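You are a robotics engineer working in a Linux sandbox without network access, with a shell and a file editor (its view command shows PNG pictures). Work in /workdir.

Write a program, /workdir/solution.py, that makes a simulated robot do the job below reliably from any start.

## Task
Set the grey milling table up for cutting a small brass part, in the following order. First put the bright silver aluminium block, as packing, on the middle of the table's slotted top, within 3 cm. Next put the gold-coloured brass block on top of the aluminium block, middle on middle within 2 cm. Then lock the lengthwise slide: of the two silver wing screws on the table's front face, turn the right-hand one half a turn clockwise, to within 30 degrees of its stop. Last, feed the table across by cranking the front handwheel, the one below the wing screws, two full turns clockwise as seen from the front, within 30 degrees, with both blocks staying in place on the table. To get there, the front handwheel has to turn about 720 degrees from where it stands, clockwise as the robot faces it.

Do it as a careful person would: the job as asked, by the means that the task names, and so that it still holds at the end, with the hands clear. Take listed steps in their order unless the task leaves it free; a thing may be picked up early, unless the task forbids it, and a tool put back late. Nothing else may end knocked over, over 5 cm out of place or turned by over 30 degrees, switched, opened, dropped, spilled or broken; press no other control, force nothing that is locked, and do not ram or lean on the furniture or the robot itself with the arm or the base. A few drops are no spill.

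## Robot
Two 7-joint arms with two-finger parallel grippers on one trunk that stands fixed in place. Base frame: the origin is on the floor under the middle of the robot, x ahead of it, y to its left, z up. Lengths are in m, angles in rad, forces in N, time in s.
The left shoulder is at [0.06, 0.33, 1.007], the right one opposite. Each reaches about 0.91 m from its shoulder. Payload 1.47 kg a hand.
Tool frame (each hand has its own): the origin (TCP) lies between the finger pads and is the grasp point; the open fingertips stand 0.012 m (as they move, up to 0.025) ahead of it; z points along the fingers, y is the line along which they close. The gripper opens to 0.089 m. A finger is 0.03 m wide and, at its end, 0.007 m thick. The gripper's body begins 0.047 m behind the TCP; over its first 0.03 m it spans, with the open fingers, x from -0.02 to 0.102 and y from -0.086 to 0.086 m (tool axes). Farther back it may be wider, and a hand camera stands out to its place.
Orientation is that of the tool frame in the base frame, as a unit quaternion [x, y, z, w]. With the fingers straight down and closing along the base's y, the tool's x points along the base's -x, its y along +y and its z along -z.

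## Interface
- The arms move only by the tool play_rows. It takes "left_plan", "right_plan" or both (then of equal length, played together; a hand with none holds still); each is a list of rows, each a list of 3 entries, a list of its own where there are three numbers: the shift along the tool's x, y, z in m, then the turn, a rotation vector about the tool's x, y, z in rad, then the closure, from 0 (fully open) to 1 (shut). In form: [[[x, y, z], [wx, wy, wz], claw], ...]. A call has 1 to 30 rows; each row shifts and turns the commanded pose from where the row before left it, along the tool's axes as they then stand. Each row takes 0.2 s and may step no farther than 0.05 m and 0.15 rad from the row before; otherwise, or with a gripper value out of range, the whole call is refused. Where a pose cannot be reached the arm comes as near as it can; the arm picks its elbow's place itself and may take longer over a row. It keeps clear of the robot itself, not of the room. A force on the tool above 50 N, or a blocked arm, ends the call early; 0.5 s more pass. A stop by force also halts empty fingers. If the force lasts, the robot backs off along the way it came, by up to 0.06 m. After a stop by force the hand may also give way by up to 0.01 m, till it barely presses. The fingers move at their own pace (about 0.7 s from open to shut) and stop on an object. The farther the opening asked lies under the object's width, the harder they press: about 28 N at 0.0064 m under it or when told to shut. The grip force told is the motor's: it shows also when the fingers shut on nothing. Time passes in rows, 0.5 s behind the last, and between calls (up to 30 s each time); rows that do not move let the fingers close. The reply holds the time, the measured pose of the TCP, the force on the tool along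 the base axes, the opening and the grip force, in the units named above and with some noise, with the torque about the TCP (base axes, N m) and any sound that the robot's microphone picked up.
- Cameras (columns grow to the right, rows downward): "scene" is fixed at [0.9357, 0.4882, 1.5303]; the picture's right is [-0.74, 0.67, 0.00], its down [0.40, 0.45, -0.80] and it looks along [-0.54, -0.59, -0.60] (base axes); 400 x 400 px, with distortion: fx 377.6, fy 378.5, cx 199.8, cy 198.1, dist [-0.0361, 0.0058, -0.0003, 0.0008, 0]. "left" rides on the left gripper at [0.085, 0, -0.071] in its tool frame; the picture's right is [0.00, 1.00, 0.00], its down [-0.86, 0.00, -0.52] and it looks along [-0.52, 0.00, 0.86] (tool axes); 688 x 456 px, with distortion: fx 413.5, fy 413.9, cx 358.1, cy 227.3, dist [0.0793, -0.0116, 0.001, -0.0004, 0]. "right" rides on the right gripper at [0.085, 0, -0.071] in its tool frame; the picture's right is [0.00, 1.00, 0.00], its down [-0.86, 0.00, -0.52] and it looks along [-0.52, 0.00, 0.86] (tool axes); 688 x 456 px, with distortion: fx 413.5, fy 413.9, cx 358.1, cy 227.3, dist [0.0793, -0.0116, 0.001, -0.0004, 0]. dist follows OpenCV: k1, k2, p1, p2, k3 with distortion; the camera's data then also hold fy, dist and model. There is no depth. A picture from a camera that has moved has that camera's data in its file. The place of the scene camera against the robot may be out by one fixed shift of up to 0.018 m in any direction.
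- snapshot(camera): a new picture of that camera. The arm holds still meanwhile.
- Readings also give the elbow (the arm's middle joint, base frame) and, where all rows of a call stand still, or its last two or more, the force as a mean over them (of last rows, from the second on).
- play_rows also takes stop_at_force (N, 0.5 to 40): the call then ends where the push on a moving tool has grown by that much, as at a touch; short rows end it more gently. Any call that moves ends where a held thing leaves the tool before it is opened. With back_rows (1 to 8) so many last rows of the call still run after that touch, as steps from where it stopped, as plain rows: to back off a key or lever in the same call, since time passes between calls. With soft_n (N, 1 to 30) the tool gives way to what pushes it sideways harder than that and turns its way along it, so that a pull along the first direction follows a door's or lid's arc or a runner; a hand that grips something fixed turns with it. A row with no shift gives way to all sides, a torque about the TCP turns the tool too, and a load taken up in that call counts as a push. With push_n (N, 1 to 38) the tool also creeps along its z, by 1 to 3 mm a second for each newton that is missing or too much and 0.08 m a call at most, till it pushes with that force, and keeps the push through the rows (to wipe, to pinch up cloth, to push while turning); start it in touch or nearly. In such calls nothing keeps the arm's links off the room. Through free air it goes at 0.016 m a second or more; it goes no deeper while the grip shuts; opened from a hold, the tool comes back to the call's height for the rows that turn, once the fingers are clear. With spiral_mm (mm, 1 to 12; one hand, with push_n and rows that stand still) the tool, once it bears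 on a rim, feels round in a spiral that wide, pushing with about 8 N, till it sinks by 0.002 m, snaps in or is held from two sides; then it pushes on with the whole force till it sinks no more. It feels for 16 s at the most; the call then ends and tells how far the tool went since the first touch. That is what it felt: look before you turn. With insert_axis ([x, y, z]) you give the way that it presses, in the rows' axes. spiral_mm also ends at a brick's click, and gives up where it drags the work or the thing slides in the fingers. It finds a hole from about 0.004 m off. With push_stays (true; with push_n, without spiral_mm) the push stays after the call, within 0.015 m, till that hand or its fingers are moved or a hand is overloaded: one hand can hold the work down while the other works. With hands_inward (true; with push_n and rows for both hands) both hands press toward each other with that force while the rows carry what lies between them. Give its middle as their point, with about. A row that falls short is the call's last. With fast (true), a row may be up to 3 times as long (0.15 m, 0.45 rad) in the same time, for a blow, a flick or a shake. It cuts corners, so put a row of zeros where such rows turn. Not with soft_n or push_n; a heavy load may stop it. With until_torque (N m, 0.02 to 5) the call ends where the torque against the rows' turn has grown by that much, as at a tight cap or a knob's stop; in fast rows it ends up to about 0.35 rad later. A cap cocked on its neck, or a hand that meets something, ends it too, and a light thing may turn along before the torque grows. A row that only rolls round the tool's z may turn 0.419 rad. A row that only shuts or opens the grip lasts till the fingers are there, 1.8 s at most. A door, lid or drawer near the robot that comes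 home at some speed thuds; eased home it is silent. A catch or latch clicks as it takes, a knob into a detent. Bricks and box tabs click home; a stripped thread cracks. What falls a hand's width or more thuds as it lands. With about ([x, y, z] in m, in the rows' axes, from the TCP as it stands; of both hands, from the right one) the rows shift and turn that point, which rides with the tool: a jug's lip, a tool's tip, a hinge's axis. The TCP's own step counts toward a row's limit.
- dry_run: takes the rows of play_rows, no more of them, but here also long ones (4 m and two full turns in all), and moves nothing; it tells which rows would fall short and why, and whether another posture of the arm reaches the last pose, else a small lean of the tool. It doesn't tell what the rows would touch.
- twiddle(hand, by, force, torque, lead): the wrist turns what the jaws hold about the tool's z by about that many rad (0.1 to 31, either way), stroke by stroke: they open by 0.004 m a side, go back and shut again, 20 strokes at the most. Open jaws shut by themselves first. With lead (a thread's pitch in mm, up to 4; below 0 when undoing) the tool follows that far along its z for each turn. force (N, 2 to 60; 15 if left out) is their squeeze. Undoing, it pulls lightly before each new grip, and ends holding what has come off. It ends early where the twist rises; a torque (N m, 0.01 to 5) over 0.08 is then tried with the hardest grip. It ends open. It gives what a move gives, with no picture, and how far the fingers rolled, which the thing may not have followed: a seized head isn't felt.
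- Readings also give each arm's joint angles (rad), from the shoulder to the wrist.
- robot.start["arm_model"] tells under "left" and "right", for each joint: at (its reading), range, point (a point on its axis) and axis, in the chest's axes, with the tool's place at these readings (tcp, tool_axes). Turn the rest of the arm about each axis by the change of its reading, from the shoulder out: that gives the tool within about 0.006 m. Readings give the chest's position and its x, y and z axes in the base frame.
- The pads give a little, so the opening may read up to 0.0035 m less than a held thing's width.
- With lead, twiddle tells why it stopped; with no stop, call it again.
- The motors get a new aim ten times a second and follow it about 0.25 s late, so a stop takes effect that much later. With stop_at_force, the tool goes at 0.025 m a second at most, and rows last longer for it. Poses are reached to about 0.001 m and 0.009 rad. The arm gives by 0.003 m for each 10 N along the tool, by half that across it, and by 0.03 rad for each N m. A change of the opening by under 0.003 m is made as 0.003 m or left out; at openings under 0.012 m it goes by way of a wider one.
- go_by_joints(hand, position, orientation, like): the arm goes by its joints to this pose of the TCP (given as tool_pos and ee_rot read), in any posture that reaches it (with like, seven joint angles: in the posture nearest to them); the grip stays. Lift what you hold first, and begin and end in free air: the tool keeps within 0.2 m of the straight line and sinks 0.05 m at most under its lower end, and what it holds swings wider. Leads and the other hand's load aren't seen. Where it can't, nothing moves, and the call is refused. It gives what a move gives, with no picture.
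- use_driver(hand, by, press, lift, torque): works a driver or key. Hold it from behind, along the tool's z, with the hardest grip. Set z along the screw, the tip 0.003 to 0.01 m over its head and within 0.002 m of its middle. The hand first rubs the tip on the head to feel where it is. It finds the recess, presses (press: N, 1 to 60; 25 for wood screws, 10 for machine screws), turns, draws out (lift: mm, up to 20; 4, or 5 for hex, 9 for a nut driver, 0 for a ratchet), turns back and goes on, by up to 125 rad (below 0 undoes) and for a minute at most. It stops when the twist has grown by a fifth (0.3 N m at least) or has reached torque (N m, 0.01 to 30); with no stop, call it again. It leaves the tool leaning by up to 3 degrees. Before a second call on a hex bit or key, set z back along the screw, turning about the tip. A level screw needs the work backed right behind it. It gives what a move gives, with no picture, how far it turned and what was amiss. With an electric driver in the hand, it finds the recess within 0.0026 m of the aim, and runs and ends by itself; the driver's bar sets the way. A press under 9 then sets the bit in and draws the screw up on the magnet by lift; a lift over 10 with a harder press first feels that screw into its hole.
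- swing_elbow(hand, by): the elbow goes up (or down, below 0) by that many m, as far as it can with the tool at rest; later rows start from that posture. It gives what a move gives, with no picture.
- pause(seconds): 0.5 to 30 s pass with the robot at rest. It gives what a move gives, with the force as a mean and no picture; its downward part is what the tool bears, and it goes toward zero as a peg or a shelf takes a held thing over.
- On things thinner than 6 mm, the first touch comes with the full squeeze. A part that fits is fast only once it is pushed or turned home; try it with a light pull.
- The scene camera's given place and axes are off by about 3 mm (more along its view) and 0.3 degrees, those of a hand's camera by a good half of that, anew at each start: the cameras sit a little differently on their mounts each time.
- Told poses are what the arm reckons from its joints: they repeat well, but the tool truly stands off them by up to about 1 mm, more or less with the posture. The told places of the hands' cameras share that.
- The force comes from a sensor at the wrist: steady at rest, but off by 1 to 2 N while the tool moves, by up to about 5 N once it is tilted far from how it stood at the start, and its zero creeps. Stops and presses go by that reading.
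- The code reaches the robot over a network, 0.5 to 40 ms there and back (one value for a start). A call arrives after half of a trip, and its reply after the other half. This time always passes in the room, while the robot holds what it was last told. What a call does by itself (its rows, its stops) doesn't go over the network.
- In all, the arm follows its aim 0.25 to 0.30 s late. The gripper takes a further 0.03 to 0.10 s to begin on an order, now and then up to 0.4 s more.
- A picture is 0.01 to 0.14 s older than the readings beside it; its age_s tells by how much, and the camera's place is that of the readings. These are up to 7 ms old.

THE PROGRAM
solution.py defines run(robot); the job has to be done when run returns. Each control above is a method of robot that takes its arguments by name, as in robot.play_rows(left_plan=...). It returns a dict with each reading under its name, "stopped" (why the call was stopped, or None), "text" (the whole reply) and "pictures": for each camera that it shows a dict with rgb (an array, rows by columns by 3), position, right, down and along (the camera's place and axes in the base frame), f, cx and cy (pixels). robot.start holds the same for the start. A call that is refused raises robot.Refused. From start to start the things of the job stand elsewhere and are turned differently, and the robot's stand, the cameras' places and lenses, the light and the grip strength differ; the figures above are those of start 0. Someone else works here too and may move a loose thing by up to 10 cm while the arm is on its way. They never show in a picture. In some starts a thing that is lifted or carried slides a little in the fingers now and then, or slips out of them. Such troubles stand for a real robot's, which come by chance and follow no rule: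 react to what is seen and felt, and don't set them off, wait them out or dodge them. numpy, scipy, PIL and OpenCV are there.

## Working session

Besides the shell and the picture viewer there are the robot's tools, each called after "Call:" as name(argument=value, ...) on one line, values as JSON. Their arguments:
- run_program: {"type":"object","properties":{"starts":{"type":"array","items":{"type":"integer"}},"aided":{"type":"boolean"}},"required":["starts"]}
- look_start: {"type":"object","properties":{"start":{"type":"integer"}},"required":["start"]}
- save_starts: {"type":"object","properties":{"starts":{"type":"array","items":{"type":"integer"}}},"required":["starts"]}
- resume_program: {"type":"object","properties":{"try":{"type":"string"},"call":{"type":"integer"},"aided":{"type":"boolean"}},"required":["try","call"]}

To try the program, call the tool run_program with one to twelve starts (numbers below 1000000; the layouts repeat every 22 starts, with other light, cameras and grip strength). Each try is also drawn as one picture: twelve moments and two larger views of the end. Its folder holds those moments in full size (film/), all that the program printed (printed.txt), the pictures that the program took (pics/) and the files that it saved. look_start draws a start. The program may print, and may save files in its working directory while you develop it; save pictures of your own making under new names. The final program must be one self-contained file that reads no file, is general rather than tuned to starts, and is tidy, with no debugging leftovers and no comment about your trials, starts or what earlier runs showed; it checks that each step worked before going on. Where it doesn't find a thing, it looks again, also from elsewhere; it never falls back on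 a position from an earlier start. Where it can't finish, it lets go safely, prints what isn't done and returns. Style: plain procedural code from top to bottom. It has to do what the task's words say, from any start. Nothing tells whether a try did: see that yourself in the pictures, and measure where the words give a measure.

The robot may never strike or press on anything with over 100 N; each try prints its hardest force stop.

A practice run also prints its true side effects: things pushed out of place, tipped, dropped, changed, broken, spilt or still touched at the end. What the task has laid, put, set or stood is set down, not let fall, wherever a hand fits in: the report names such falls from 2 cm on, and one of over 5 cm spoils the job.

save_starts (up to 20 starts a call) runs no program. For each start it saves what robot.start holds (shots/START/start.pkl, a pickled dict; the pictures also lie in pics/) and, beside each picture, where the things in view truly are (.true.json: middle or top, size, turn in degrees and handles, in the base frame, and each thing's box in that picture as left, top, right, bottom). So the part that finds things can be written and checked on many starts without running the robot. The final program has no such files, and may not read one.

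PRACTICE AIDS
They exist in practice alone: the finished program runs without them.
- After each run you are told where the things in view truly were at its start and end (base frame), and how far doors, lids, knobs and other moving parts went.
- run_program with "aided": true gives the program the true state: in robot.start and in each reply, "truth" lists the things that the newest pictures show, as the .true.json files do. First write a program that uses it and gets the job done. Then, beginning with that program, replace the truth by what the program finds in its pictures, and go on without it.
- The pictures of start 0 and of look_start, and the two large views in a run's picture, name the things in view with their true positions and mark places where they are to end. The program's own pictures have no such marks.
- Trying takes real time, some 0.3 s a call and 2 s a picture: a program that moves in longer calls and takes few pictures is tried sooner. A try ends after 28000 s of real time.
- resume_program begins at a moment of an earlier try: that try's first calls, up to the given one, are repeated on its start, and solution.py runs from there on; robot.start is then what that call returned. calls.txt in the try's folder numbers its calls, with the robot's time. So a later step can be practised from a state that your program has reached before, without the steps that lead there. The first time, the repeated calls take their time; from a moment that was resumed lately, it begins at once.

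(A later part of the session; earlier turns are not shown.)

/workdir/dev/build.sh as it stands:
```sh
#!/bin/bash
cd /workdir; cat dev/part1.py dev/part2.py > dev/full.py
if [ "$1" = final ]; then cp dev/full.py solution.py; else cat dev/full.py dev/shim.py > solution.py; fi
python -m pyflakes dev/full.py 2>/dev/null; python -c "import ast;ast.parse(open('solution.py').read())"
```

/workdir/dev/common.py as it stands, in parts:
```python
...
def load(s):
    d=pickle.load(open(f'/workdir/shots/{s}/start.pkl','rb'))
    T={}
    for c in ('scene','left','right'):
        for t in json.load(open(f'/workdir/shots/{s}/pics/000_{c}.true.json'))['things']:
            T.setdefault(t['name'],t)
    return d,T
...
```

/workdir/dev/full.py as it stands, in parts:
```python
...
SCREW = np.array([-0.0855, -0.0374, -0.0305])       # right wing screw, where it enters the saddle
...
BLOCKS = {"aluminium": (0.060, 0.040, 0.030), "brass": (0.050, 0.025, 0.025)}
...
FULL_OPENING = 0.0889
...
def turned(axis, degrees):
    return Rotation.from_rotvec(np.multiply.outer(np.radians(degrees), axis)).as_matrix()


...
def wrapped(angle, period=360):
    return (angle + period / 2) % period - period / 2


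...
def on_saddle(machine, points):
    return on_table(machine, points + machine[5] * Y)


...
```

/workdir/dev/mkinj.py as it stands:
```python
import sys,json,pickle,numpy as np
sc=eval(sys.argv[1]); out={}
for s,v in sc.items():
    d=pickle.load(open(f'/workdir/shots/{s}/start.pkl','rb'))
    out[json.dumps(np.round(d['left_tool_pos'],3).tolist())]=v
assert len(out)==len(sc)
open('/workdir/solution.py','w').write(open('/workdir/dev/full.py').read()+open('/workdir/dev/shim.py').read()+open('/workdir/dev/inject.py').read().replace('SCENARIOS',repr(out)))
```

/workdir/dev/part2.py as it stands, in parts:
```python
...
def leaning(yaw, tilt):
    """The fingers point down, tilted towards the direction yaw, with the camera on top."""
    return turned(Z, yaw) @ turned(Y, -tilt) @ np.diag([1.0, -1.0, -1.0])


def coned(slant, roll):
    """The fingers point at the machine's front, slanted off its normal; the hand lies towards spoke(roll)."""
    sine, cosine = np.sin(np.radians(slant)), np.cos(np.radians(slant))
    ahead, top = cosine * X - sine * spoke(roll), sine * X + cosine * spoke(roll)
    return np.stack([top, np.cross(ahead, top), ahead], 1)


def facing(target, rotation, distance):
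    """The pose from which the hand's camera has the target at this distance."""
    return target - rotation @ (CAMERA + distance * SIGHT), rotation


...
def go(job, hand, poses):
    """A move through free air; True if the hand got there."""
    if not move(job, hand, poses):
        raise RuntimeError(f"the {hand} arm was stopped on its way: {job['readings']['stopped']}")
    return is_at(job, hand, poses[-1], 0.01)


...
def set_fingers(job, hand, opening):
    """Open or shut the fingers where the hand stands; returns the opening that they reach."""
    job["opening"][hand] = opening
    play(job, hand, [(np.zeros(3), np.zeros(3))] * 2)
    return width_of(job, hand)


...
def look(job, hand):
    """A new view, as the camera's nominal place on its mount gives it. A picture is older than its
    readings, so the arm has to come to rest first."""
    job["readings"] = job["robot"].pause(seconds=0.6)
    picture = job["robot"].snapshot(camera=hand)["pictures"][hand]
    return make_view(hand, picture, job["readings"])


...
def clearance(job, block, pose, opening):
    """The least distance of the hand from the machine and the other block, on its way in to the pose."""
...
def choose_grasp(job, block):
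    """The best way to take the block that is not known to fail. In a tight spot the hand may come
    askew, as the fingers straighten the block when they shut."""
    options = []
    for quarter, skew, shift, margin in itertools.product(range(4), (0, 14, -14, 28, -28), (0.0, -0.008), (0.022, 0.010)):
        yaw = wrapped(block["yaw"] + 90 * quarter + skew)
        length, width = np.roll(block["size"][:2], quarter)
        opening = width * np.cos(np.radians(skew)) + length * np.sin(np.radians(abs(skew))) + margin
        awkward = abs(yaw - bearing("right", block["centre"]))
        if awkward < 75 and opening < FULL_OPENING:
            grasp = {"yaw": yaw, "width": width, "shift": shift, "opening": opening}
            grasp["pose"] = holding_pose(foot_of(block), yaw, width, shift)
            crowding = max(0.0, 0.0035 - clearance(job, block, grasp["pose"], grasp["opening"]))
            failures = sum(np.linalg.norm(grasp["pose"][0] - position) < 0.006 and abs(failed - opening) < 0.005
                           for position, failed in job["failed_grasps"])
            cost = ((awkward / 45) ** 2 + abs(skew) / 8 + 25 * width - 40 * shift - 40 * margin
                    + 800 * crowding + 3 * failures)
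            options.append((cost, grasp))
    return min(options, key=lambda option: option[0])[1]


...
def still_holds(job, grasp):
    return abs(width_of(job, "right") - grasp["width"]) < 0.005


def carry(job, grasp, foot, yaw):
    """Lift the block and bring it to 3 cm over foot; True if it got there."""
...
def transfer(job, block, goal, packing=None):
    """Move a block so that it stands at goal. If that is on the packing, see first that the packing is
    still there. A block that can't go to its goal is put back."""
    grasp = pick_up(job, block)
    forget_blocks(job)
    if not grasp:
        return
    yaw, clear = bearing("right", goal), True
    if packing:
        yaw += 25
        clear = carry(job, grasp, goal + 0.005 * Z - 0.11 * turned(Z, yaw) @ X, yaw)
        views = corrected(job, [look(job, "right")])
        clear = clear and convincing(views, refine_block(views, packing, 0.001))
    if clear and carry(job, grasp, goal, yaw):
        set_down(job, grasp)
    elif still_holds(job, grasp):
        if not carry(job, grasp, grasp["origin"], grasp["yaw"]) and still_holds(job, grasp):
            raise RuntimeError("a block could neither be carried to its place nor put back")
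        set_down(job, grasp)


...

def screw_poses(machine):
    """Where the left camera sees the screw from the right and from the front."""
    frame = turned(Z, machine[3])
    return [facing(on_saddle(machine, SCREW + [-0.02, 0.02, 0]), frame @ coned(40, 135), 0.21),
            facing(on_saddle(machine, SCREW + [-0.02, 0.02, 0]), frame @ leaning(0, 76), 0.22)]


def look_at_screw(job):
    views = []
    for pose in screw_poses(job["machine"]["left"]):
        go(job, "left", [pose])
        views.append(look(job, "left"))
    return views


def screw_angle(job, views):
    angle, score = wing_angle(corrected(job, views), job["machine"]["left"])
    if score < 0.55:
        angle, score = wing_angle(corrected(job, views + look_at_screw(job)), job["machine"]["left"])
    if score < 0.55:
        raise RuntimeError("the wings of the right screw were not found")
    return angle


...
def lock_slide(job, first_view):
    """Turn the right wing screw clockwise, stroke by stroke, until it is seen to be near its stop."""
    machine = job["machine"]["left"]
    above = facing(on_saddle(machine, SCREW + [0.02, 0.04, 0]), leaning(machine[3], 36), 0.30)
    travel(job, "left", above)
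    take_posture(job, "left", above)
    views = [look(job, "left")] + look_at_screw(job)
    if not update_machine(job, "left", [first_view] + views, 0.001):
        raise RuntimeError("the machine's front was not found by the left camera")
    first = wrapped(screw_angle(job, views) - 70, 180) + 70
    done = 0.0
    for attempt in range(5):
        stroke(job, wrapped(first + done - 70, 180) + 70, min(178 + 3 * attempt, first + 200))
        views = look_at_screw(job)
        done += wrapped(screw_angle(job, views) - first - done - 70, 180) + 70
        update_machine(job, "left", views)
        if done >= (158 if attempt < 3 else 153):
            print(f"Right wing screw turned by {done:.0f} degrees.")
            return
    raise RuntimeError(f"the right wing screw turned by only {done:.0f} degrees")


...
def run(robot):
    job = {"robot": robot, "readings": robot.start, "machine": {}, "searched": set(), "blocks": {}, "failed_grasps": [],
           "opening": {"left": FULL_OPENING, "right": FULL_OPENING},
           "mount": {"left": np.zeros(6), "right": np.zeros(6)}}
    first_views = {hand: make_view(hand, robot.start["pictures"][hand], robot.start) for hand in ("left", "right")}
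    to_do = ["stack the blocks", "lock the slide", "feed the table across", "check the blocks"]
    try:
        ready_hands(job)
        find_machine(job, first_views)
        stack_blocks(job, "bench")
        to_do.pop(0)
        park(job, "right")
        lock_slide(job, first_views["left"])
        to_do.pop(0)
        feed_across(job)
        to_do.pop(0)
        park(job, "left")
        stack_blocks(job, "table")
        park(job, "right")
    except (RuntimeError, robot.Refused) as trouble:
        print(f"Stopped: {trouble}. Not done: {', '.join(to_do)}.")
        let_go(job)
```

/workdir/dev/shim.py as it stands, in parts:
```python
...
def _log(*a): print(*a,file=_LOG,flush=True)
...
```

```bash
cd /workdir && python dev/sum.py 021; grep -E '\*\*|pick_up|choose_grasp|reach|REFUSED|stopped|follow_block' runs/021_start28/log.txt | cut -c1-230 | sed "s/'//g"; grep -E 'pick_up' runs/021_start27/log.txt | cut -c1-200| sed "s/'//g"
```

```text
021_start25 q6min 0.5 Fb.72 Fa.78 Ha.84 F- Fa.78 Fb.72 Hb.78 Ra.78 Fb.69 Pa.84 Fb.69 Pa.86
021_start26 q6min 0.4 Fb.74 Fa.76 Hb.78 Fb.67 F- Fa.77 Hb.72 Fb.68 F- Fa.77 Ha.81 Fb.69 Fa.78 Hb.75 Ra.77 Fb.66 Pa.83 Fb.67 Pa.85
021_start27 q6min 0.5 Fb.70 Fa.78 Ha.82 Fb.71 F- Hb.76 F- Fa.78 Ha.83 F- Fa.77 Fb.71 Hb.74 F- Fa.77 Fb.70 Hb.73 Ra.75 Fb.68 Pa.81 Fb.68 Pa.81
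021_start28 q6min 0.3 Fb.73 Fa.80 Hb.80 F- F- Fb.74 Fa.79 Ha.81 F- F- Fb.74 Fa.78 Ha.78 F- F- Fb.75 Fa.79 Ha.76 Ha.79 F- F- Fb.75 Fa.78 Ha.75 F- F- Fb.75 Fa.79 Ha.81 F- Fa.69 Fb.74 Hb.81 Hb.79 Ra.74 Fb.68 Pa.79 Fb.68 Pa.80
  ** PRE (b, pre, [-0.17, -0.075, -0.132])
  > choose_grasp  {yaw: 0.468, width: 0.025, shift: 0.0, opening: 0.047} (0.1s)
  > follow_block  brass [0.5097, -0.1109, 0.8934] yaw -0 h 0.025 sc 0.80 TRUE e[-0.3, -0.9, 1.4] tilt 0 (0.3s)
  > choose_grasp  {yaw: -0.157, width: 0.025, shift: 0.0, opening: 0.047} (0.1s)
  > pick_up  {yaw: -0.157, width: 0.025, shift: 0.0, opening: 0.047, origin: [0.5097, -0.1109, 0.8809]} (0.6s)
28 t55.0 r 11 p [0.5396, -0.0823, 0.9165] F [-2.2, 0.1, -2.0] Tx -0.05 w 0.0248 27.4 q [-1.1, 0.8, 1.6, 2.4, -1.9, 0.6, 1.3] stopped in row 8 (right hand): the force on the tool changed by as much as  
  > choose_grasp  {yaw: 3.768, width: 0.06, shift: 0.0, opening: 0.0779} (0.0s)
  > follow_block  aluminium [0.5289, -0.2067, 0.8956] yaw 108 h 0.03 sc 0.81 TRUE e[-0.1, -0.7, 0.6] tilt 0 (0.5s)
  > choose_grasp  {yaw: 4.243, width: 0.06, shift: 0.0, opening: 0.0779} (0.0s)
  > pick_up  None (0.6s)
  > choose_grasp  {yaw: 3.768, width: 0.06, shift: -0.008, opening: 0.0779} (0.0s)
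  > follow_block  aluminium [0.5288, -0.207, 0.8957] yaw 108 h 0.03 sc 0.78 TRUE e[-0.2, 0.0, 0.7] tilt 0 (0.5s)
  > choose_grasp  {yaw: 3.768, width: 0.06, shift: -0.008, opening: 0.0779} (0.0s)
  > pick_up  None (0.6s)
  > choose_grasp  {yaw: 28.568, width: 0.06, shift: -0.008, opening: 0.0779} (0.0s)
  > follow_block  aluminium [0.5312, -0.2065, 0.8955] yaw 105 h 0.03 sc 0.76 TRUE e[0.2, -0.5, 0.5] tilt 0 (0.6s)
  > choose_grasp  {yaw: 28.646, width: 0.06, shift: 0.0, opening: 0.0779} (0.0s)
  > follow_block  aluminium [0.5313, -0.2062, 0.8955] yaw 105 h 0.03 sc 0.79 TRUE e[0.3, -0.2, 0.5] tilt 0 (0.6s)
  > choose_grasp  {yaw: 28.574, width: 0.06, shift: 0.0, opening: 0.0779} (0.0s)
  > pick_up  None (1.3s)
  > choose_grasp  {yaw: 28.568, width: 0.06, shift: -0.008, opening: 0.0779} (0.0s)
  > follow_block  aluminium [0.5315, -0.2066, 0.8957] yaw 104 h 0.03 sc 0.75 TRUE e[0.5, -0.6, 0.7] tilt 0 (0.5s)
  > choose_grasp  {yaw: 28.418, width: 0.06, shift: -0.008, opening: 0.0779} (0.0s)
  > pick_up  None (0.6s)
  > choose_grasp  {yaw: -57.368, width: 0.04, shift: 0.0, opening: 0.0753} (0.0s)
  > follow_block  aluminium [0.5334, -0.2058, 0.8955] yaw 109 h 0.03 sc 0.81 TRUE e[-0.6, -0.8, 0.5] tilt 0 (0.8s)
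  > choose_grasp  {yaw: -57.146, width: 0.04, shift: 0.0, opening: 0.0753} (0.1s)
  > pick_up  {yaw: -57.146, width: 0.04, shift: 0.0, opening: 0.0753, origin: [0.5334, -0.2058, 0.8805]} (0.9s)
144 t258.5 r 11 p [0.7097, -0.0073, 1.0479] F [-2.4, 0.5, 0.4] Tx -0.07 w 0.04 27.7 q [-0.2, 0.5, 0.7, 1.6, -0.7, 0.4, 0.5] stopped in row 8 (right hand): the force on the tool changed by as much as  
  > choose_grasp  {yaw: 42.132, width: 0.025, shift: 0.0, opening: 0.0584} (0.0s)
  > follow_block  brass [0.546, -0.079, 0.8935] yaw 27 h 0.025 sc 0.81 TRUE e[-0.0, -0.0, 1.5] tilt 0 (0.5s)
  > choose_grasp  {yaw: 41.429, width: 0.025, shift: -0.008, opening: 0.0584} (0.0s)
  > follow_block  brass [0.546, -0.0792, 0.8935] yaw 27 h 0.025 sc 0.79 TRUE e[-0.0, -0.2, 1.5] tilt 0 (0.4s)
  > choose_grasp  {yaw: 41.129, width: 0.025, shift: -0.008, opening: 0.0584} (0.0s)
  > pick_up  {yaw: 41.129, width: 0.025, shift: -0.008, opening: 0.0584, origin: [0.546, -0.0792, 0.881]} (1.1s)
175 t307.9 r 10 p [0.7117, -0.0131, 1.0789] F [-2.1, 0.0, -2.0] Tx -0.01 w 0.0248 28.0 q [-0.5, 1.1, 1.5, 1.4, -1.1, 0.8, 0.0] stopped in row 9 (right hand): the force on the tool changed by as much as  
  > pick_up  {yaw: 0.15, width: 0.04, shift: 0.0, opening: 0.062, origin: [0.5601, -0.1496, 0.8786]} (0.7s)
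  > pick_up  None (0.9s)
  > pick_up  {yaw: 23.746, width: 0.04, shift: 0.0, opening: 0.062, origin: [0.7341, -0.0317, 1.0108]} (0.7s)
  > pick_up  None (0.9s)
  > pick_up  {yaw: 28.9, width: 0.025, shift: -0.008, opening: 0.0675, origin: [0.5763, -0.0388, 0.8787]} (0.9s)
```

```bash
cd /workdir && for s in 27 28 25; do grep -B4 -E 'pick_up' runs/021_start$s/log.txt | grep -vE 'snap|follow' | sed -E "s/'//g; s/ q \[[^]]*\]//; s/Tx [^ ]* //" | cut -c1-130 | head -$((s==27?26:12)); echo; done
```

```text
  > choose_grasp  {yaw: 0.15, width: 0.04, shift: 0.0, opening: 0.062} (0.1s)
24 t43.4 r 16 p [0.5539, -0.1495, 0.9132] F [0.1, -0.3, 0.2] w 0.062 0.1  
25 t44.7 r 2 p [0.5539, -0.1495, 0.9131] F [0.1, -0.2, 0.2] w 0.04 20.2  
  > pick_up  {yaw: 0.15, width: 0.04, shift: 0.0, opening: 0.062, origin: [0.5601, -0.1496, 0.8786]} (0.7s)
--
43 t76.2 r 16 p [0.5753, -0.0446, 0.9127] F [0.8, -0.5, 0.0] w 0.0763 0.1  
44 t77.6 r 2 p [0.5751, -0.0446, 0.9128] F [0.7, -0.6, 0.0] w 0.0543 19.6  
45 t79.0 r 2 p [0.5751, -0.0446, 0.9128] F [0.8, -0.5, 0.0] w 0.0768 0.0  
46 t80.5 r 5 p [0.5632, -0.0923, 0.9623] F [0.6, -0.5, -0.3] w 0.0768 0.1  
  > pick_up  None (0.9s)
--
  > choose_grasp  {yaw: 23.746, width: 0.04, shift: 0.0, opening: 0.062} (0.1s)
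59 t101.5 r 15 p [0.7282, -0.0337, 1.044] F [0.1, -0.3, 0.0] w 0.0616 0.0  
60 t102.9 r 2 p [0.7283, -0.0335, 1.0445] F [-0.1, -0.3, 0.0] w 0.04 20.1  
  > pick_up  {yaw: 23.746, width: 0.04, shift: 0.0, opening: 0.062, origin: [0.7341, -0.0317, 1.0108]} (0.7s)
--
84 t140.9 r 15 p [0.5731, -0.0527, 0.9119] F [0.9, -0.3, -0.4] w 0.0763 0.0  
85 t142.2 r 2 p [0.573, -0.0528, 0.9119] F [0.9, -0.3, -0.4] w 0.0543 20.0  
86 t143.4 r 2 p [0.5731, -0.0528, 0.9119] F [1.0, -0.2, -0.5] w 0.0768 0.0  
87 t144.9 r 5 p [0.5607, -0.1002, 0.961] F [0.8, 0.0, -0.5] w 0.0768 0.1  
  > pick_up  None (0.9s)
--
  > choose_grasp  {yaw: 28.9, width: 0.025, shift: -0.008, opening: 0.0675} (0.2s)
106 t175.6 r 16 p [0.564, -0.0463, 0.9134] F [0.4, -0.2, -0.2] w 0.0675 0.0  
107 t177.0 r 2 p [0.5638, -0.0461, 0.9145] F [0.5, -0.3, 2.3] w 0.0253 20.0  
  > pick_up  {yaw: 28.9, width: 0.025, shift: -0.008, opening: 0.0675, origin: [0.5763, -0.0388, 0.8787]} (0.9s)

  > choose_grasp  {yaw: -0.157, width: 0.025, shift: 0.0, opening: 0.047} (0.1s)
24 t45.8 r 15 p [0.5027, -0.1115, 0.9162] F [-2.6, 1.1, -0.1] w 0.0467 0.2  
25 t47.2 r 2 p [0.5027, -0.1114, 0.9165] F [-2.4, 1.8, 0.5] w 0.0248 27.8  
  > pick_up  {yaw: -0.157, width: 0.025, shift: 0.0, opening: 0.047, origin: [0.5097, -0.1109, 0.8809]} (0.6s)
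--
49 t90.4 r 15 p [0.5252, -0.2067, 0.9129] F [-2.8, 0.9, -0.3] w 0.078 0.0  
50 t91.7 r 2 p [0.5252, -0.2067, 0.9132] F [-2.8, 0.9, -0.4] w 0.0677 27.9  
51 t92.9 r 2 p [0.5252, -0.2067, 0.9132] F [-2.7, 0.9, -0.5] w 0.0775 0.1  
52 t94.4 r 5 p [0.4752, -0.2104, 0.9626] F [-2.9, 0.9, -0.3] w 0.0775 0.1  
  > pick_up  None (0.6s)
--
71 t127.8 r 15 p [0.5172, -0.2076, 0.9136] F [-2.9, 1.2, -0.5] w 0.0775 0.1  

  > choose_grasp  {yaw: 27.729, width: 0.04, shift: 0.0, opening: 0.0855} (0.0s)
24 t43.5 r 15 p [0.5055, -0.1522, 0.9129] F [-0.2, 0.0, -1.6] w 0.0861 0.1  
25 t44.8 r 2 p [0.5055, -0.1521, 0.9133] F [0.1, 0.6, -0.8] w 0.0399 27.8  
  > pick_up  {yaw: 27.729, width: 0.04, shift: 0.0, opening: 0.0855, origin: [0.5099, -0.1495, 0.8792]} (0.4s)
--
  > choose_grasp  {yaw: 28.318, width: 0.025, shift: 0.0, opening: 0.0675} (0.0s)
49 t83.1 r 15 p [0.498, -0.0486, 0.9144] F [0.1, 0.1, -1.2] w 0.068 0.0  
50 t84.4 r 2 p [0.4984, -0.0483, 0.9154] F [0.0, -0.6, 1.5] w 0.0252 28.0  
  > pick_up  {yaw: 28.318, width: 0.025, shift: 0.0, opening: 0.0675, origin: [0.5039, -0.0449, 0.8793]} (0.6s)
```

```bash
cd /workdir/dev && python - <<'E'
p=open('part2.py').read()
p=p.replace('''In a tight spot the hand may come
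    askew, as the fingers straighten the block when they shut."""''','''In a tight spot the hand may come
    askew, as the fingers straighten an oblong block when they shut on its long sides."""''')
p=p.replace("        if awkward < 75 and opening < FULL_OPENING:\n","        if awkward < 75 and opening < FULL_OPENING and (skew == 0 or length > 1.4 * width):\n")
open('part2.py','w').write(p)
E
./build.sh; cat > t19.py <<'E'
from full import *
from common import load
for s in range(22):
    T=load(s)[1]; M=np.array([*T['slotted table top'].get('top',T['slotted table top'].get('centre')),0,0,0.])
    B={n:{'name':n,'centre':np.array(T[n+' block']['centre']),'yaw':[v for k,v in T[n+' block'].items() if k.startswith('turn')][0]+90.,'size':np.array(BLOCKS[n])} for n in BLOCKS}
    job={'machine':{'right':M},'blocks':B,'failed_grasps':[]}; o=f'{s:2}'
    for n in ('aluminium','brass'):
        g=choose_grasp(job,B[n]); o+=f" | {n[:2]} {np.round((B[n]['centre']-M[:3])[:2]*1e3).astype(int)} yaw {g['yaw']:.0f} skew {wrapped(g['yaw']-B[n]['yaw'],90):.0f} w {g['width']*1e3:.0f} sh {g['shift']*1e3:.0f} op {g['opening']*1e3:.0f} cl {clearance(job,B[n],g['pose'],g['opening'])*1e3:.1f}"
        job['blocks']={}
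    print(o)
E
python t19.py; python t18.py | head -1
```

```text
crowded 0.09333333333333334 bush 0.04666666666666667Traceback (most recent call last):
  File "/workdir/dev/t19.py", line 5, in <module>
    B={n:{'name':n,'centre':np.array(T[n+' block']['centre']),'yaw':[v for k,v in T[n+' block'].items() if k.startswith('turn')][0]+90.,'size':np.array(BLOCKS[n])} for n in BLOCKS}
                                                                    ~~~~~~~~~~~~~~~~~~~~~~~~~~~~~~~~~~~~~~~~~~~~~~~~~~~~~~~~~~~~^^^
IndexError: list index out of range
```

```bash
cd /workdir/dev && python -c "
from common import load
print(load(0)[1]['aluminium block'])"; sed -i "s/k.startswith('turn')/k in ('yaw','turned','yaw_deg','turn')/" t19.py; python t19.py
```

```text
{'name': 'aluminium block', 'centre': [0.514, -0.139, 0.895], 'size': [0.04, 0.06, 0.03], 'yaw': -71.0, 'tilt': 0, 'foot_top_z': [0.88, 0.91], 'box': [146, 206, 172, 231]}
 0 | al [-201 -186] yaw 19 skew 0 w 40 sh 0 op 62 cl 11.4 | br [-224 -118] yaw 0 skew 0 w 25 sh 0 op 47 cl 17.7
 1 | al [-203 -212] yaw 23 skew 0 w 40 sh 0 op 62 cl 39.3 | br [-221  -98] yaw 0 skew 0 w 25 sh 0 op 35 cl 2.4
 2 | al [-217 -211] yaw 14 skew 0 w 40 sh 0 op 62 cl 30.5 | br [-225 -101] yaw 0 skew 0 w 25 sh -8 op 47 cl 4.6
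 3 | al [-205 -197] yaw 0 skew 0 w 40 sh 0 op 62 cl 21.9 | br [-211  -93] yaw 14 skew 14 w 25 sh -8 op 58 cl 8.9
 4 | al [-205 -197] yaw 0 skew 0 w 40 sh 0 op 62 cl 21.9 | br [-222 -112] yaw 0 skew 0 w 25 sh 0 op 47 cl 11.7
 5 | al [-205 -197] yaw 0 skew 0 w 40 sh 0 op 62 cl 26.9 | br [-188  -87] yaw 28 skew 28 w 25 sh -8 op 68 cl 4.1
 6 | al [-186 -203] yaw 18 skew 0 w 60 sh 0 op 82 cl 23.7 | br [-205 -107] yaw 0 skew 0 w 25 sh 0 op 47 cl 6.7
 7 | al [-211 -184] yaw -11 skew 0 w 40 sh 0 op 62 cl 12.7 | br [-191 -112] yaw 0 skew 0 w 25 sh 0 op 47 cl 11.7
 8 | al [-219 -208] yaw -5 skew 0 w 60 sh 0 op 82 cl 23.7 | br [-205 -107] yaw 0 skew 0 w 25 sh 0 op 47 cl 6.7
 9 | al [-214 -195] yaw 10 skew 0 w 60 sh 0 op 82 cl 21.3 | br [-205 -107] yaw 0 skew 0 w 25 sh 0 op 47 cl 6.7
10 | al [-186 -214] yaw -18 skew 0 w 40 sh 0 op 62 cl 21.9 | br [-205 -107] yaw 0 skew 0 w 25 sh 0 op 47 cl 6.7
11 | al [-191 -212] yaw 35 skew 0 w 40 sh 0 op 62 cl 31.5 | br [-178 -125] yaw 0 skew 0 w 25 sh 0 op 47 cl 24.7
12 | al [-173 -217] yaw -24 skew 0 w 40 sh 0 op 62 cl 17.9 | br [-186  -93] yaw 90 skew 0 w 50 sh -8 op 72 cl 4.6
13 | al [-189 -209] yaw 18 skew 0 w 60 sh 0 op 82 cl 27.0 | br [-213 -102] yaw 0 skew 0 w 25 sh 0 op 35 cl 6.4
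14 | al [-209 -214] yaw 66 skew 0 w 40 sh 0 op 62 cl 26.7 | br [-205 -107] yaw 0 skew 0 w 25 sh 0 op 47 cl 6.7
15 | al [-205 -197] yaw 0 skew 0 w 40 sh 0 op 62 cl 24.5 | br [-183 -116] yaw 0 skew 0 w 25 sh 0 op 47 cl 15.7
16 | al [-217 -179] yaw 35 skew 0 w 60 sh 0 op 82 cl 5.7 | br [-220 -114] yaw 0 skew 0 w 25 sh 0 op 47 cl 13.7
17 | al [-214 -195] yaw 30 skew 0 w 40 sh 0 op 62 cl 21.4 | br [-211 -118] yaw 0 skew 0 w 25 sh 0 op 47 cl 17.7
18 | al [-206 -209] yaw -25 skew 0 w 40 sh 0 op 62 cl 21.9 | br [-189 -104] yaw 0 skew 0 w 25 sh 0 op 47 cl 3.7
19 | al [-205 -197] yaw 0 skew 0 w 40 sh 0 op 62 cl 21.9 | br [-212 -111] yaw 0 skew 0 w 25 sh 0 op 47 cl 10.7
20 | al [-164 -215] yaw -10 skew 0 w 60 sh 0 op 82 cl 16.3 | br [-182 -114] yaw 0 skew 0 w 25 sh 0 op 47 cl 13.7
21 | al [-179 -180] yaw -33 skew 0 w 40 sh 0 op 62 cl 13.4 | br [-191 -105] yaw 0 skew 0 w 25 sh 0 op 47 cl 4.7
```

```bash
cd /workdir/dev && python - <<'E'
p=open('part2.py').read()
old=p[p.index("def screw_poses(machine):"):p.index("def screw_angle(job, views):")]
new='''def look_at_screw(job, higher=0):
    """Views of the screw from the right and from the front, from so many degrees higher up."""
    machine = job["machine"]["left"]
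    target, frame = on_saddle(machine, SCREW + [-0.02, 0.02, 0]), turned(Z, machine[3])
    views = []
    for rotation, distance in ((coned(40, 135 - higher), 0.21), (leaning(0, 76 - higher), 0.22)):
        go(job, "left", [facing(target, frame @ rotation, distance + 0.002 * higher)])
        views.append(look(job, "left"))
    return views


'''
p=p.replace(old,new)
p=p.replace("views + look_at_screw(job)), job","views + look_at_screw(job, 20)), job")
p=p.replace('''    if not update_machine(job, "left", [first_view] + views, 0.001):
''','''    if not (update_machine(job, "left", [first_view] + views, 0.001)
            or update_machine(job, "left", views + look_at_screw(job, 20), 0.001)):
''')
p=p.replace('''    elif still_holds(job, grasp):
        if not carry(job, grasp, grasp["origin"], grasp["yaw"]) and still_holds(job, grasp):
            raise RuntimeError("a block could neither be carried to its place nor put back")
        set_down(job, grasp)
''','''    elif set_fingers(job, "right", 0.0) > 0.005:
        if not carry(job, grasp, grasp["origin"], grasp["yaw"]) and still_holds(job, grasp):
            raise RuntimeError("a block could neither be carried to its place nor put back")
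        set_down(job, grasp)
    else:
        set_fingers(job, "right", grasp["opening"])
''')
p=p.replace("    except (RuntimeError, robot.Refused) as trouble:","    except (RuntimeError, ValueError, robot.Refused) as trouble:")
open('part2.py','w').write(p)
E
./build.sh
cat > inject2.py <<'E'


# ---- injected faults (development only)
import json
_SC=SCENARIOS; _s={}
_sd=set_down; _wa=wing_angle; _um=update_machine; _mv=move; _sb=stack_blocks; _ca=crank_angle
def set_down(job,g):
    if _s['k']=='hold': raise RuntimeError('test while holding')
    return _sd(job,g)
def stack_blocks(job,a):
    if _s['k']=='hold': return _sb(job,a)
def wing_angle(v,m):
    a,s=_wa(v,m); return a,(s if len(v)>3 else 0.1)
def crank_angle(v,m):
    a,s=_ca(v,m); return a,(s if len(v)>2 else 0.1)
def update_machine(job,h,v,slack=1e-5):
    if h=='left' and len(v)==4 and slack>1e-4: return False
    return _um(job,h,v,slack)
def move(job,h,poses,start=None,**k):
    if h=='left' and start and len(poses)==14:
        _s['n']=_s.get('n',0)+1
        if _s['n']==2: _mv(job,h,poses[:6],start,**k); _log('** fake stop'); return False
        if _s['n']==5: raise RuntimeError('test while cranking')
    return _mv(job,h,poses,start,**k)
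_run2=run
def run(robot):
    _s['k']=_SC[json.dumps(np.round(robot.start['left_tool_pos'],3).tolist())]; _run2(robot)
E
sed 's/inject.py/inject2.py/' mkinj.py > mkinj2.py; python mkinj2.py "{30:'hold',32:'left',34:'left'}"
python - <<'E'
import ast,re
s=open('/workdir/dev/full.py').read(); t=ast.parse(s)
names=[n.name for n in t.body if isinstance(n,ast.FunctionDef)]+[x.id for n in t.body if isinstance(n,ast.Assign) for y in n.targets for x in ast.walk(y) if isinstance(x,ast.Name)]
print('unused',[n for n in names if len(re.findall(r'\b'+n+r'\b',s))<2], 'lines',s.count('\n'),'max',max(map(len,s.split('\n'))))
E
```

```text
unused ['run'] lines 1038 max 137
```

Call:
run_program(starts=[30,32,34], aided=true)

```text
start 30: the program ran to its end; ended at 59 s after 30 calls; force stops 0; side effects: none; picture: runs/022_start30/film.png
truly, at the start (base frame, m): aluminium block middle [0.496, -0.211, 0.895], turned -5.0 degrees; slotted table top top [0.715, -0.003, 1.012], turned -90.0 degrees; brass block middle [0.51, -0.11, 0.892], turned -90.0 degrees; right wing screw middle [0.613, -0.041, 0.981], turned to 0.0 degrees (shut 0.0, open 180.0); front handwheel middle [0.547, 0.011, 0.946], turned to -0.1 degrees (shut 0.0, open 360.0); front handwheel grip middle [0.504, 0.042, 0.934], turned to 0.0 degrees (shut 0.0, open 360.0); left wing screw middle [0.614, 0.05, 0.981], turned to 0.0 degrees (shut 0.0, open 180.0); steel bush middle [0.51, -0.31, 0.895], turned -90.0 degrees; nylon offcut middle [0.531, 0.342, 0.881], turned -65.0 degrees; flange nut middle [0.62, 0.298, 0.895], turned -70.0 degrees; slotted table middle [0.715, -0.011, 0.995], slid to -0.0 (shut -0.095, open 0.115); end handwheel middle [0.714, -0.278, 0.989], turned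 to 0.0 degrees (shut 0.0, open 360.0)
truly, at the end (base frame, m): aluminium block middle [0.716, -0.002, 1.027], turned 26.0 degrees; slotted table top top [0.715, -0.003, 1.012], turned -90.0 degrees; brass block middle [0.51, -0.11, 0.892], turned -90.0 degrees; right wing screw middle [0.613, -0.041, 0.981], turned to 0.0 degrees (shut 0.0, open 180.0); front handwheel middle [0.547, 0.011, 0.946], turned to -0.1 degrees (shut 0.0, open 360.0); slotted table middle [0.715, -0.011, 0.995], slid to -0.0 (shut -0.095, open 0.115); saddle middle [0.714, 0.005, 0.966], slid to -0.0 (shut -0.025, open 0.075); left wing screw middle [0.614, 0.05, 0.981], turned to 0.0 degrees (shut 0.0, open 180.0); cross slide table middle [0.693, 0.005, 0.94], turned -90.0 degrees; long board middle [0.637, -0.046, 0.897], turned -90.0 degrees; mitred board middle [0.726, 0.032, 0.897], turned -90.0 degrees; front handwheel grip middle [0.504, 0.042, 0.934], turned to 0.0 degrees (shut 0.0, open 360.0); end handwheel middle [0.714, -0.278, 0.989], turned to 0.0 degrees (shut 0.0, open 360.0); end handwheel grip middle [0.732, -0.321, 0.962], turned to -0.0 degrees (shut 0.0, open 360.0); flange nut middle [0.539, 0.4, 0.89], turned 77.0 degrees; short clamp bolt middle [0.543, 0.416, 0.891], turned 77.0 degrees
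truly, parts that move: right wing screw turns from 0 (shut) to 180 (open) degrees: 0 at the start, 0 to 0 on the way, 0 at the end; front handwheel turns from 0 (shut) to 360 (open) degrees: -0.1 at the start, -0.1 to -0.1 on the way, -0.1 at the end; front handwheel grip turns from 0 (shut) to 360 (open) degrees: 0 at the start, 0 to 0 on the way, 0 at the end; left wing screw turns from 0 (shut) to 180 (open) degrees: 0 at the start, 0 to 0 on the way, 0 at the end; slotted table slides from -95 (shut) to 115 (open) mm: -0 at the start, -0 to -0 on the way, -0 at the end; end handwheel turns from 0 (shut) to 360 (open) degrees: 0 at the start, 0 to 0 on the way, 0 at the end; short bolt's clamp plate slides from 0 (shut) to 66 (open) mm: 11 at the start, 11 to 11 on the way, 11 at the end; caliper slider slides from 0 (shut) to 150 (open) mm: 0 at the start, 0 to 0 on the way, 0 at the end
Stopped: test while holding. Not done: stack the blocks, lock the slide, feed the table across, check the blocks.

start 32: the program ran to its end; ended at 157 s after 110 calls; force stops 0; side effects: none; picture: runs/022_start32/film.png
truly, at the start (base frame, m): aluminium block middle [0.529, -0.217, 0.895], turned 72.0 degrees; slotted table top top [0.715, -0.003, 1.012], turned -90.0 degrees; brass block middle [0.51, -0.11, 0.892], turned -90.0 degrees; right wing screw middle [0.613, -0.041, 0.981], turned to 0.0 degrees (shut 0.0, open 180.0); front handwheel middle [0.547, 0.011, 0.946], turned to -0.1 degrees (shut 0.0, open 360.0); front handwheel grip middle [0.504, 0.042, 0.934], turned to 0.0 degrees (shut 0.0, open 360.0); left wing screw middle [0.614, 0.05, 0.981], turned to 0.0 degrees (shut 0.0, open 180.0); steel bush middle [0.51, -0.31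, 0.895], turned -90.0 degrees; slotted table middle [0.715, -0.011, 0.995], slid to -0.0 (shut -0.095, open 0.115); end handwheel middle [0.714, -0.278, 0.989], turned to 0.0 degrees (shut 0.0, open 360.0); nylon offcut middle [0.531, 0.342, 0.881], turned -65.0 degrees; saddle middle [0.714, 0.005, 0.966], slid to -0.0 (shut -0.025, open 0.075); flange nut middle [0.62, 0.298, 0.895], turned -70.0 degrees
truly, at the end (base frame, m): aluminium block middle [0.529, -0.217, 0.895], turned 72.0 degrees; slotted table top top [0.718, -0.003, 1.012], turned -90.0 degrees; brass block middle [0.51, -0.11, 0.892], turned -90.0 degrees; right wing screw middle [0.617, -0.04, 0.981], turned to 164.8 degrees (shut 0.0, open 180.0); front handwheel middle [0.547, 0.012, 0.946], turned to 403.1 degrees (shut 0.0, open 360.0); front handwheel grip middle [0.504, 0.042, 0.958], turned to 397.5 degrees (shut 0.0, open 360.0); left wing screw middle [0.617, 0.05, 0.981], turned to 0.0 degrees (shut 0.0, open 180.0); long board middle [0.637, -0.046, 0.897], turned -90.0 degrees; slotted table middle [0.718, -0.011, 0.995], slid to -0.0 (shut -0.095, open 0.115); saddle middle [0.717, 0.006, 0.966], slid to 0.0034 (shut -0.025, open 0.075); cross slide table middle [0.693, 0.005, 0.94], turned -90.0 degrees; mitred board middle [0.725, 0.032, 0.897], turned -90.0 degrees; small engine muffler middle [0.515, -0.532, 0.903], turned -118.0 degrees; flange nut middle [0.62, 0.298, 0.895], turned -70.0 degrees; long bolt's clamp plate middle [0.629, 0.301, 0.898], slid to 0.0323 (shut 0.0, open 0.076); long clamp bolt middle [0.627, 0.3, 0.896], turned -70.0 degrees
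truly, parts that move: right wing screw turns from 0 (shut) to 180 (open) degrees: 0 at the start, 0 to 164.8 on the way, 164.8 at the end; front handwheel turns from 0 (shut) to 360 (open) degrees: -0.1 at the start, -0.4 to 403.1 on the way, 403.1 at the end; front handwheel grip turns from 0 (shut) to 360 (open) degrees: 0 at the start, -0.6 to 399.9 on the way, 397.5 at the end; left wing screw turns from 0 (shut) to 180 (open) degrees: 0 at the start, 0 to 0 on the way, 0 at the end; slotted table slides from -95 (shut) to 115 (open) mm: -0 at the start, -0 to -0 on the way, -0 at the end; end handwheel turns from 0 (shut) to 360 (open) degrees: 0 at the start, 0 to 0 on the way, 0 at the end; saddle slides from -25 (shut) to 75 (open) mm: -0 at the start, -0 to 3.4 on the way, 3.4 at the end; short bolt's clamp plate slides from 0 (shut) to 66 (open) mm: 11 at the start, 11 to 11 on the way, 11 at the end
Right wing screw turned by 165 degrees.
Stopped: test while cranking. Not done: feed the table across, check the blocks.

start 34: the program ran to its end; ended at 159 s after 110 calls; force stops 0; side effects: none; picture: runs/022_start34/film.png
truly, at the start (base frame, m): aluminium block middle [0.592, -0.17, 0.895], turned -114.0 degrees; slotted table top top [0.765, 0.047, 1.012], turned -90.0 degrees; brass block middle [0.579, -0.046, 0.892], turned -90.0 degrees; right wing screw middle [0.664, 0.009, 0.981], turned to 0.0 degrees (shut 0.0, open 180.0); front handwheel middle [0.597, 0.061, 0.946], turned to -0.1 degrees (shut 0.0, open 360.0); steel bush middle [0.56, -0.26, 0.895], turned -90.0 degrees; front handwheel grip middle [0.554, 0.092, 0.934], turned to 0.0 degrees (shut 0.0, open 360.0); left wing screw middle [0.664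, 0.1, 0.981], turned to 0.0 degrees (shut 0.0, open 180.0)
truly, at the end (base frame, m): aluminium block middle [0.592, -0.17, 0.895], turned -114.0 degrees; slotted table top top [0.768, 0.048, 1.012], turned -90.0 degrees; brass block middle [0.579, -0.046, 0.892], turned -90.0 degrees; right wing screw middle [0.667, 0.01, 0.981], turned to 164.2 degrees (shut 0.0, open 180.0); front handwheel middle [0.597, 0.062, 0.946], turned to 392.3 degrees (shut 0.0, open 360.0); front handwheel grip middle [0.554, 0.094, 0.952], turned to 400.7 degrees (shut 0.0, open 360.0); left wing screw middle [0.667, 0.1, 0.981], turned to 0.0 degrees (shut 0.0, open 180.0); long board middle [0.687, 0.004, 0.897], turned -90.0 degrees; slotted table middle [0.768, 0.039, 0.995], slid to -0.0 (shut -0.095, open 0.115); saddle middle [0.767, 0.056, 0.966], slid to 0.0033 (shut -0.025, open 0.075); cross slide table middle [0.743, 0.056, 0.94], turned -90.0 degrees; mitred board middle [0.775, 0.082, 0.897], turned -90.0 degrees; flange nut middle [0.67, 0.348, 0.895], turned -70.0 degrees; long bolt's clamp plate middle [0.679, 0.351, 0.898], slid to 0.0322 (shut 0.0, open 0.076); long clamp bolt middle [0.677, 0.35, 0.896], turned -70.0 degrees; small engine muffler middle [0.565, -0.482, 0.903], turned -118.0 degrees
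truly, parts that move: right wing screw turns from 0 (shut) to 180 (open) degrees: 0 at the start, 0 to 164.2 on the way, 164.2 at the end; front handwheel turns from 0 (shut) to 360 (open) degrees: -0.1 at the start, -0.1 to 392.3 on the way, 392.3 at the end; front handwheel grip turns from 0 (shut) to 360 (open) degrees: 0 at the start, 0 to 400.7 on the way, 400.7 at the end; left wing screw turns from 0 (shut) to 180 (open) degrees: 0 at the start, 0 to 0 on the way, 0 at the end; short bolt's clamp plate slides from 0 (shut) to 66 (open) mm: 11 at the start, 11 to 11 on the way, 11 at the end; end handwheel turns from 0 (shut) to 360 (open) degrees: 0 at the start, 0 to 0 on the way, 0 at the end; slotted table slides from -95 (shut) to 115 (open) mm: -0 at the start, -0 to -0 on the way, -0 at the end; saddle slides from -25 (shut) to 75 (open) mm: -0 at the start, -0 to 3.3 on the way, 3.3 at the end
Right wing screw turned by 165 degrees.
Stopped: test while cranking. Not done: feed the table across, check the blocks.
```

```bash
cd /workdir && python dev/sum.py 022; sed -n '/> crank_angle/,$p' runs/022_start32/log.txt | grep -v snap | sed -E "s/ q \[[^]]*\]//; s/Tx [^ ]* //" | cut -c1-120 | head -40
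```

```text
022_start30 q6min 0.5 Fb.74 Fa.80 Ha.79
022_start32 q6min 0.4 w172/0.85 w172/0.88 w42/0.82 w40/0.83 w158/0.78 w158/0.83 c340/0.75 c341/0.77 c148/0.77 c147/0.77
022_start34 q6min 0.2 w172/0.85 w172/0.87 w42/0.80 w40/0.81 w158/0.78 w158/0.83 c338/0.75 c338/0.77 c142/0.76 c141/0.76
  > crank_angle  340.0 0.7495 (0.0s)
78 t113.5 l 4 p [0.3903, 0.0105, 1.0923] F [-0.2, -0.1, 0.0] w 0.0887 0.0  
81 t115.6 l 2 p [0.3581, 0.0104, 1.0626] F [0.2, -0.3, -0.3] w 0.0887 0.0  
  > crank_angle  341.0 0.7681 (0.0s)
84 t118.3 l 5 p [0.4583, 0.042, 0.9674] F [0.0, -0.1, 0.5] w 0.0357 0.0  
85 t120.5 l 8 p [0.4879, 0.0415, 0.9407] F [0.0, -0.4, 0.1] w 0.0357 0.0  
86 t121.8 l 2 p [0.488, 0.0417, 0.9406] F [0.0, 0.1, 0.1] w 0.016 28.3  
87 t125.2 l 14 p [0.488, 0.0057, 0.9849] F [-0.1, 3.0, -1.2] w 0.016 27.6  
88 t127.0 l 6 p [0.488, -0.0172, 0.9683] F [-1.9, 4.7, 0.2] w 0.016 28.0  
** fake stop
89 t128.9 l 2 p [0.488, -0.0172, 0.9683] F [-0.1, 0.0, 0.0] w 0.0357 0.1  
90 t130.6 l 5 p [0.4355, -0.0191, 1.0133] F [0.2, -0.1, 0.0] w 0.0357 0.1  
  > wind  120.0 (0.0s)
91 t131.9 l 3 p [0.4295, 0.0107, 1.0611] F [0.0, -0.1, 0.4] w 0.0887 0.1  
94 t134.9 l 6 p [0.3718, 0.0109, 0.9972] F [0.1, -0.3, -0.4] w 0.0887 0.0  
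  > crank_angle  148.0 0.7721 (0.0s)
97 t137.6 l 4 p [0.3895, 0.0099, 1.0923] F [0.0, -0.1, 0.2] w 0.0887 0.0  
100 t139.7 l 2 p [0.3587, 0.0104, 1.0624] F [0.5, -0.2, -0.2] w 0.0887 0.1  
  > crank_angle  147.0 0.7747 (0.1s)
103 t142.5 l 5 p [0.4583, -0.0168, 0.9972] F [0.0, -0.4, 0.3] w 0.0357 0.0  
104 t144.8 l 9 p [0.4885, -0.0163, 0.9691] F [-0.1, -0.1, 0.0] w 0.0357 0.0  
105 t146.2 l 2 p [0.4884, -0.0168, 0.9693] F [0.5, -2.1, 0.6] w 0.016 27.8  
106 t149.5 l 14 p [0.4884, 0.0076, 0.9209] F [-0.2, -2.6, 3.2] w 0.016 28.2  
107 t153.0 l 14 p [0.4883, 0.0418, 0.9649] F [0.8, 1.5, -0.2] w 0.016 28.0  
108 t154.2 l 2 p [0.488, 0.0412, 0.9666] F [0.0, 0.0, -0.1] w 0.0235 0.0  
109 t155.7 l 4 p [0.4546, 0.0407, 0.9967] F [-0.1, -0.3, 0.1] w 0.0235 0.0  
110 t157.4 l 5 p [0.4532, 0.0409, 1.0969] F [0.0, -0.3, -0.3] w 0.0235 0.1  
```

```bash
cd /workdir/dev && awk 'length>120{print FILENAME":"FNR": "$0}' part1.py part2.py
```

```text
part1.py:195:     stencil = np.stack(np.meshgrid(np.arange(-55, 56) * cell, np.arange(-65, 66) * cell, [0.0], indexing="ij"), -1)[:, :, 0]
part1.py:306:         trials = [edge_support(view, *(ends + shift * spoke(angles + 90)[:, None] for ends in (outline[:, :-1], outline[:, 1:])))
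part1.py:417:                   for image, mask in ((sample(image, cells), sample(mask, cells)) for image, mask in zip(images, masks))]
part1.py:482:         blocks.append(refine_block(views, {"name": "aluminium", "centre": centres[np.argmax(scores)], "yaw": yaw, "size": size}, 0.0015))
part2.py:204:         views = look_from(job, "right", [facing(middle, leaning(yaw - 27, 36), 0.34), facing(middle, leaning(yaw + 6, 52), 0.36)])
part2.py:214:             block = find_block(without(views, brass) if brass else views, machine, name, middle, 0.21, rests_for(name, on_top))
part2.py:262:     for quarter, skew, shift, margin in itertools.product(range(4), (0, 14, -14, 28, -28), (0.0, -0.008), (0.022, 0.010)):
part2.py:306:             if is_at(job, "right", grasp["pose"], 0.007) and abs(set_fingers(job, "right", 0.0) - grasp["width"]) < 0.004:
part2.py:371:         placed = apart(rest, machine[:3]) < (0.025 if laden else 0.015) and abs(foot_of(aluminium)[2] - machine[2]) < 0.004
```

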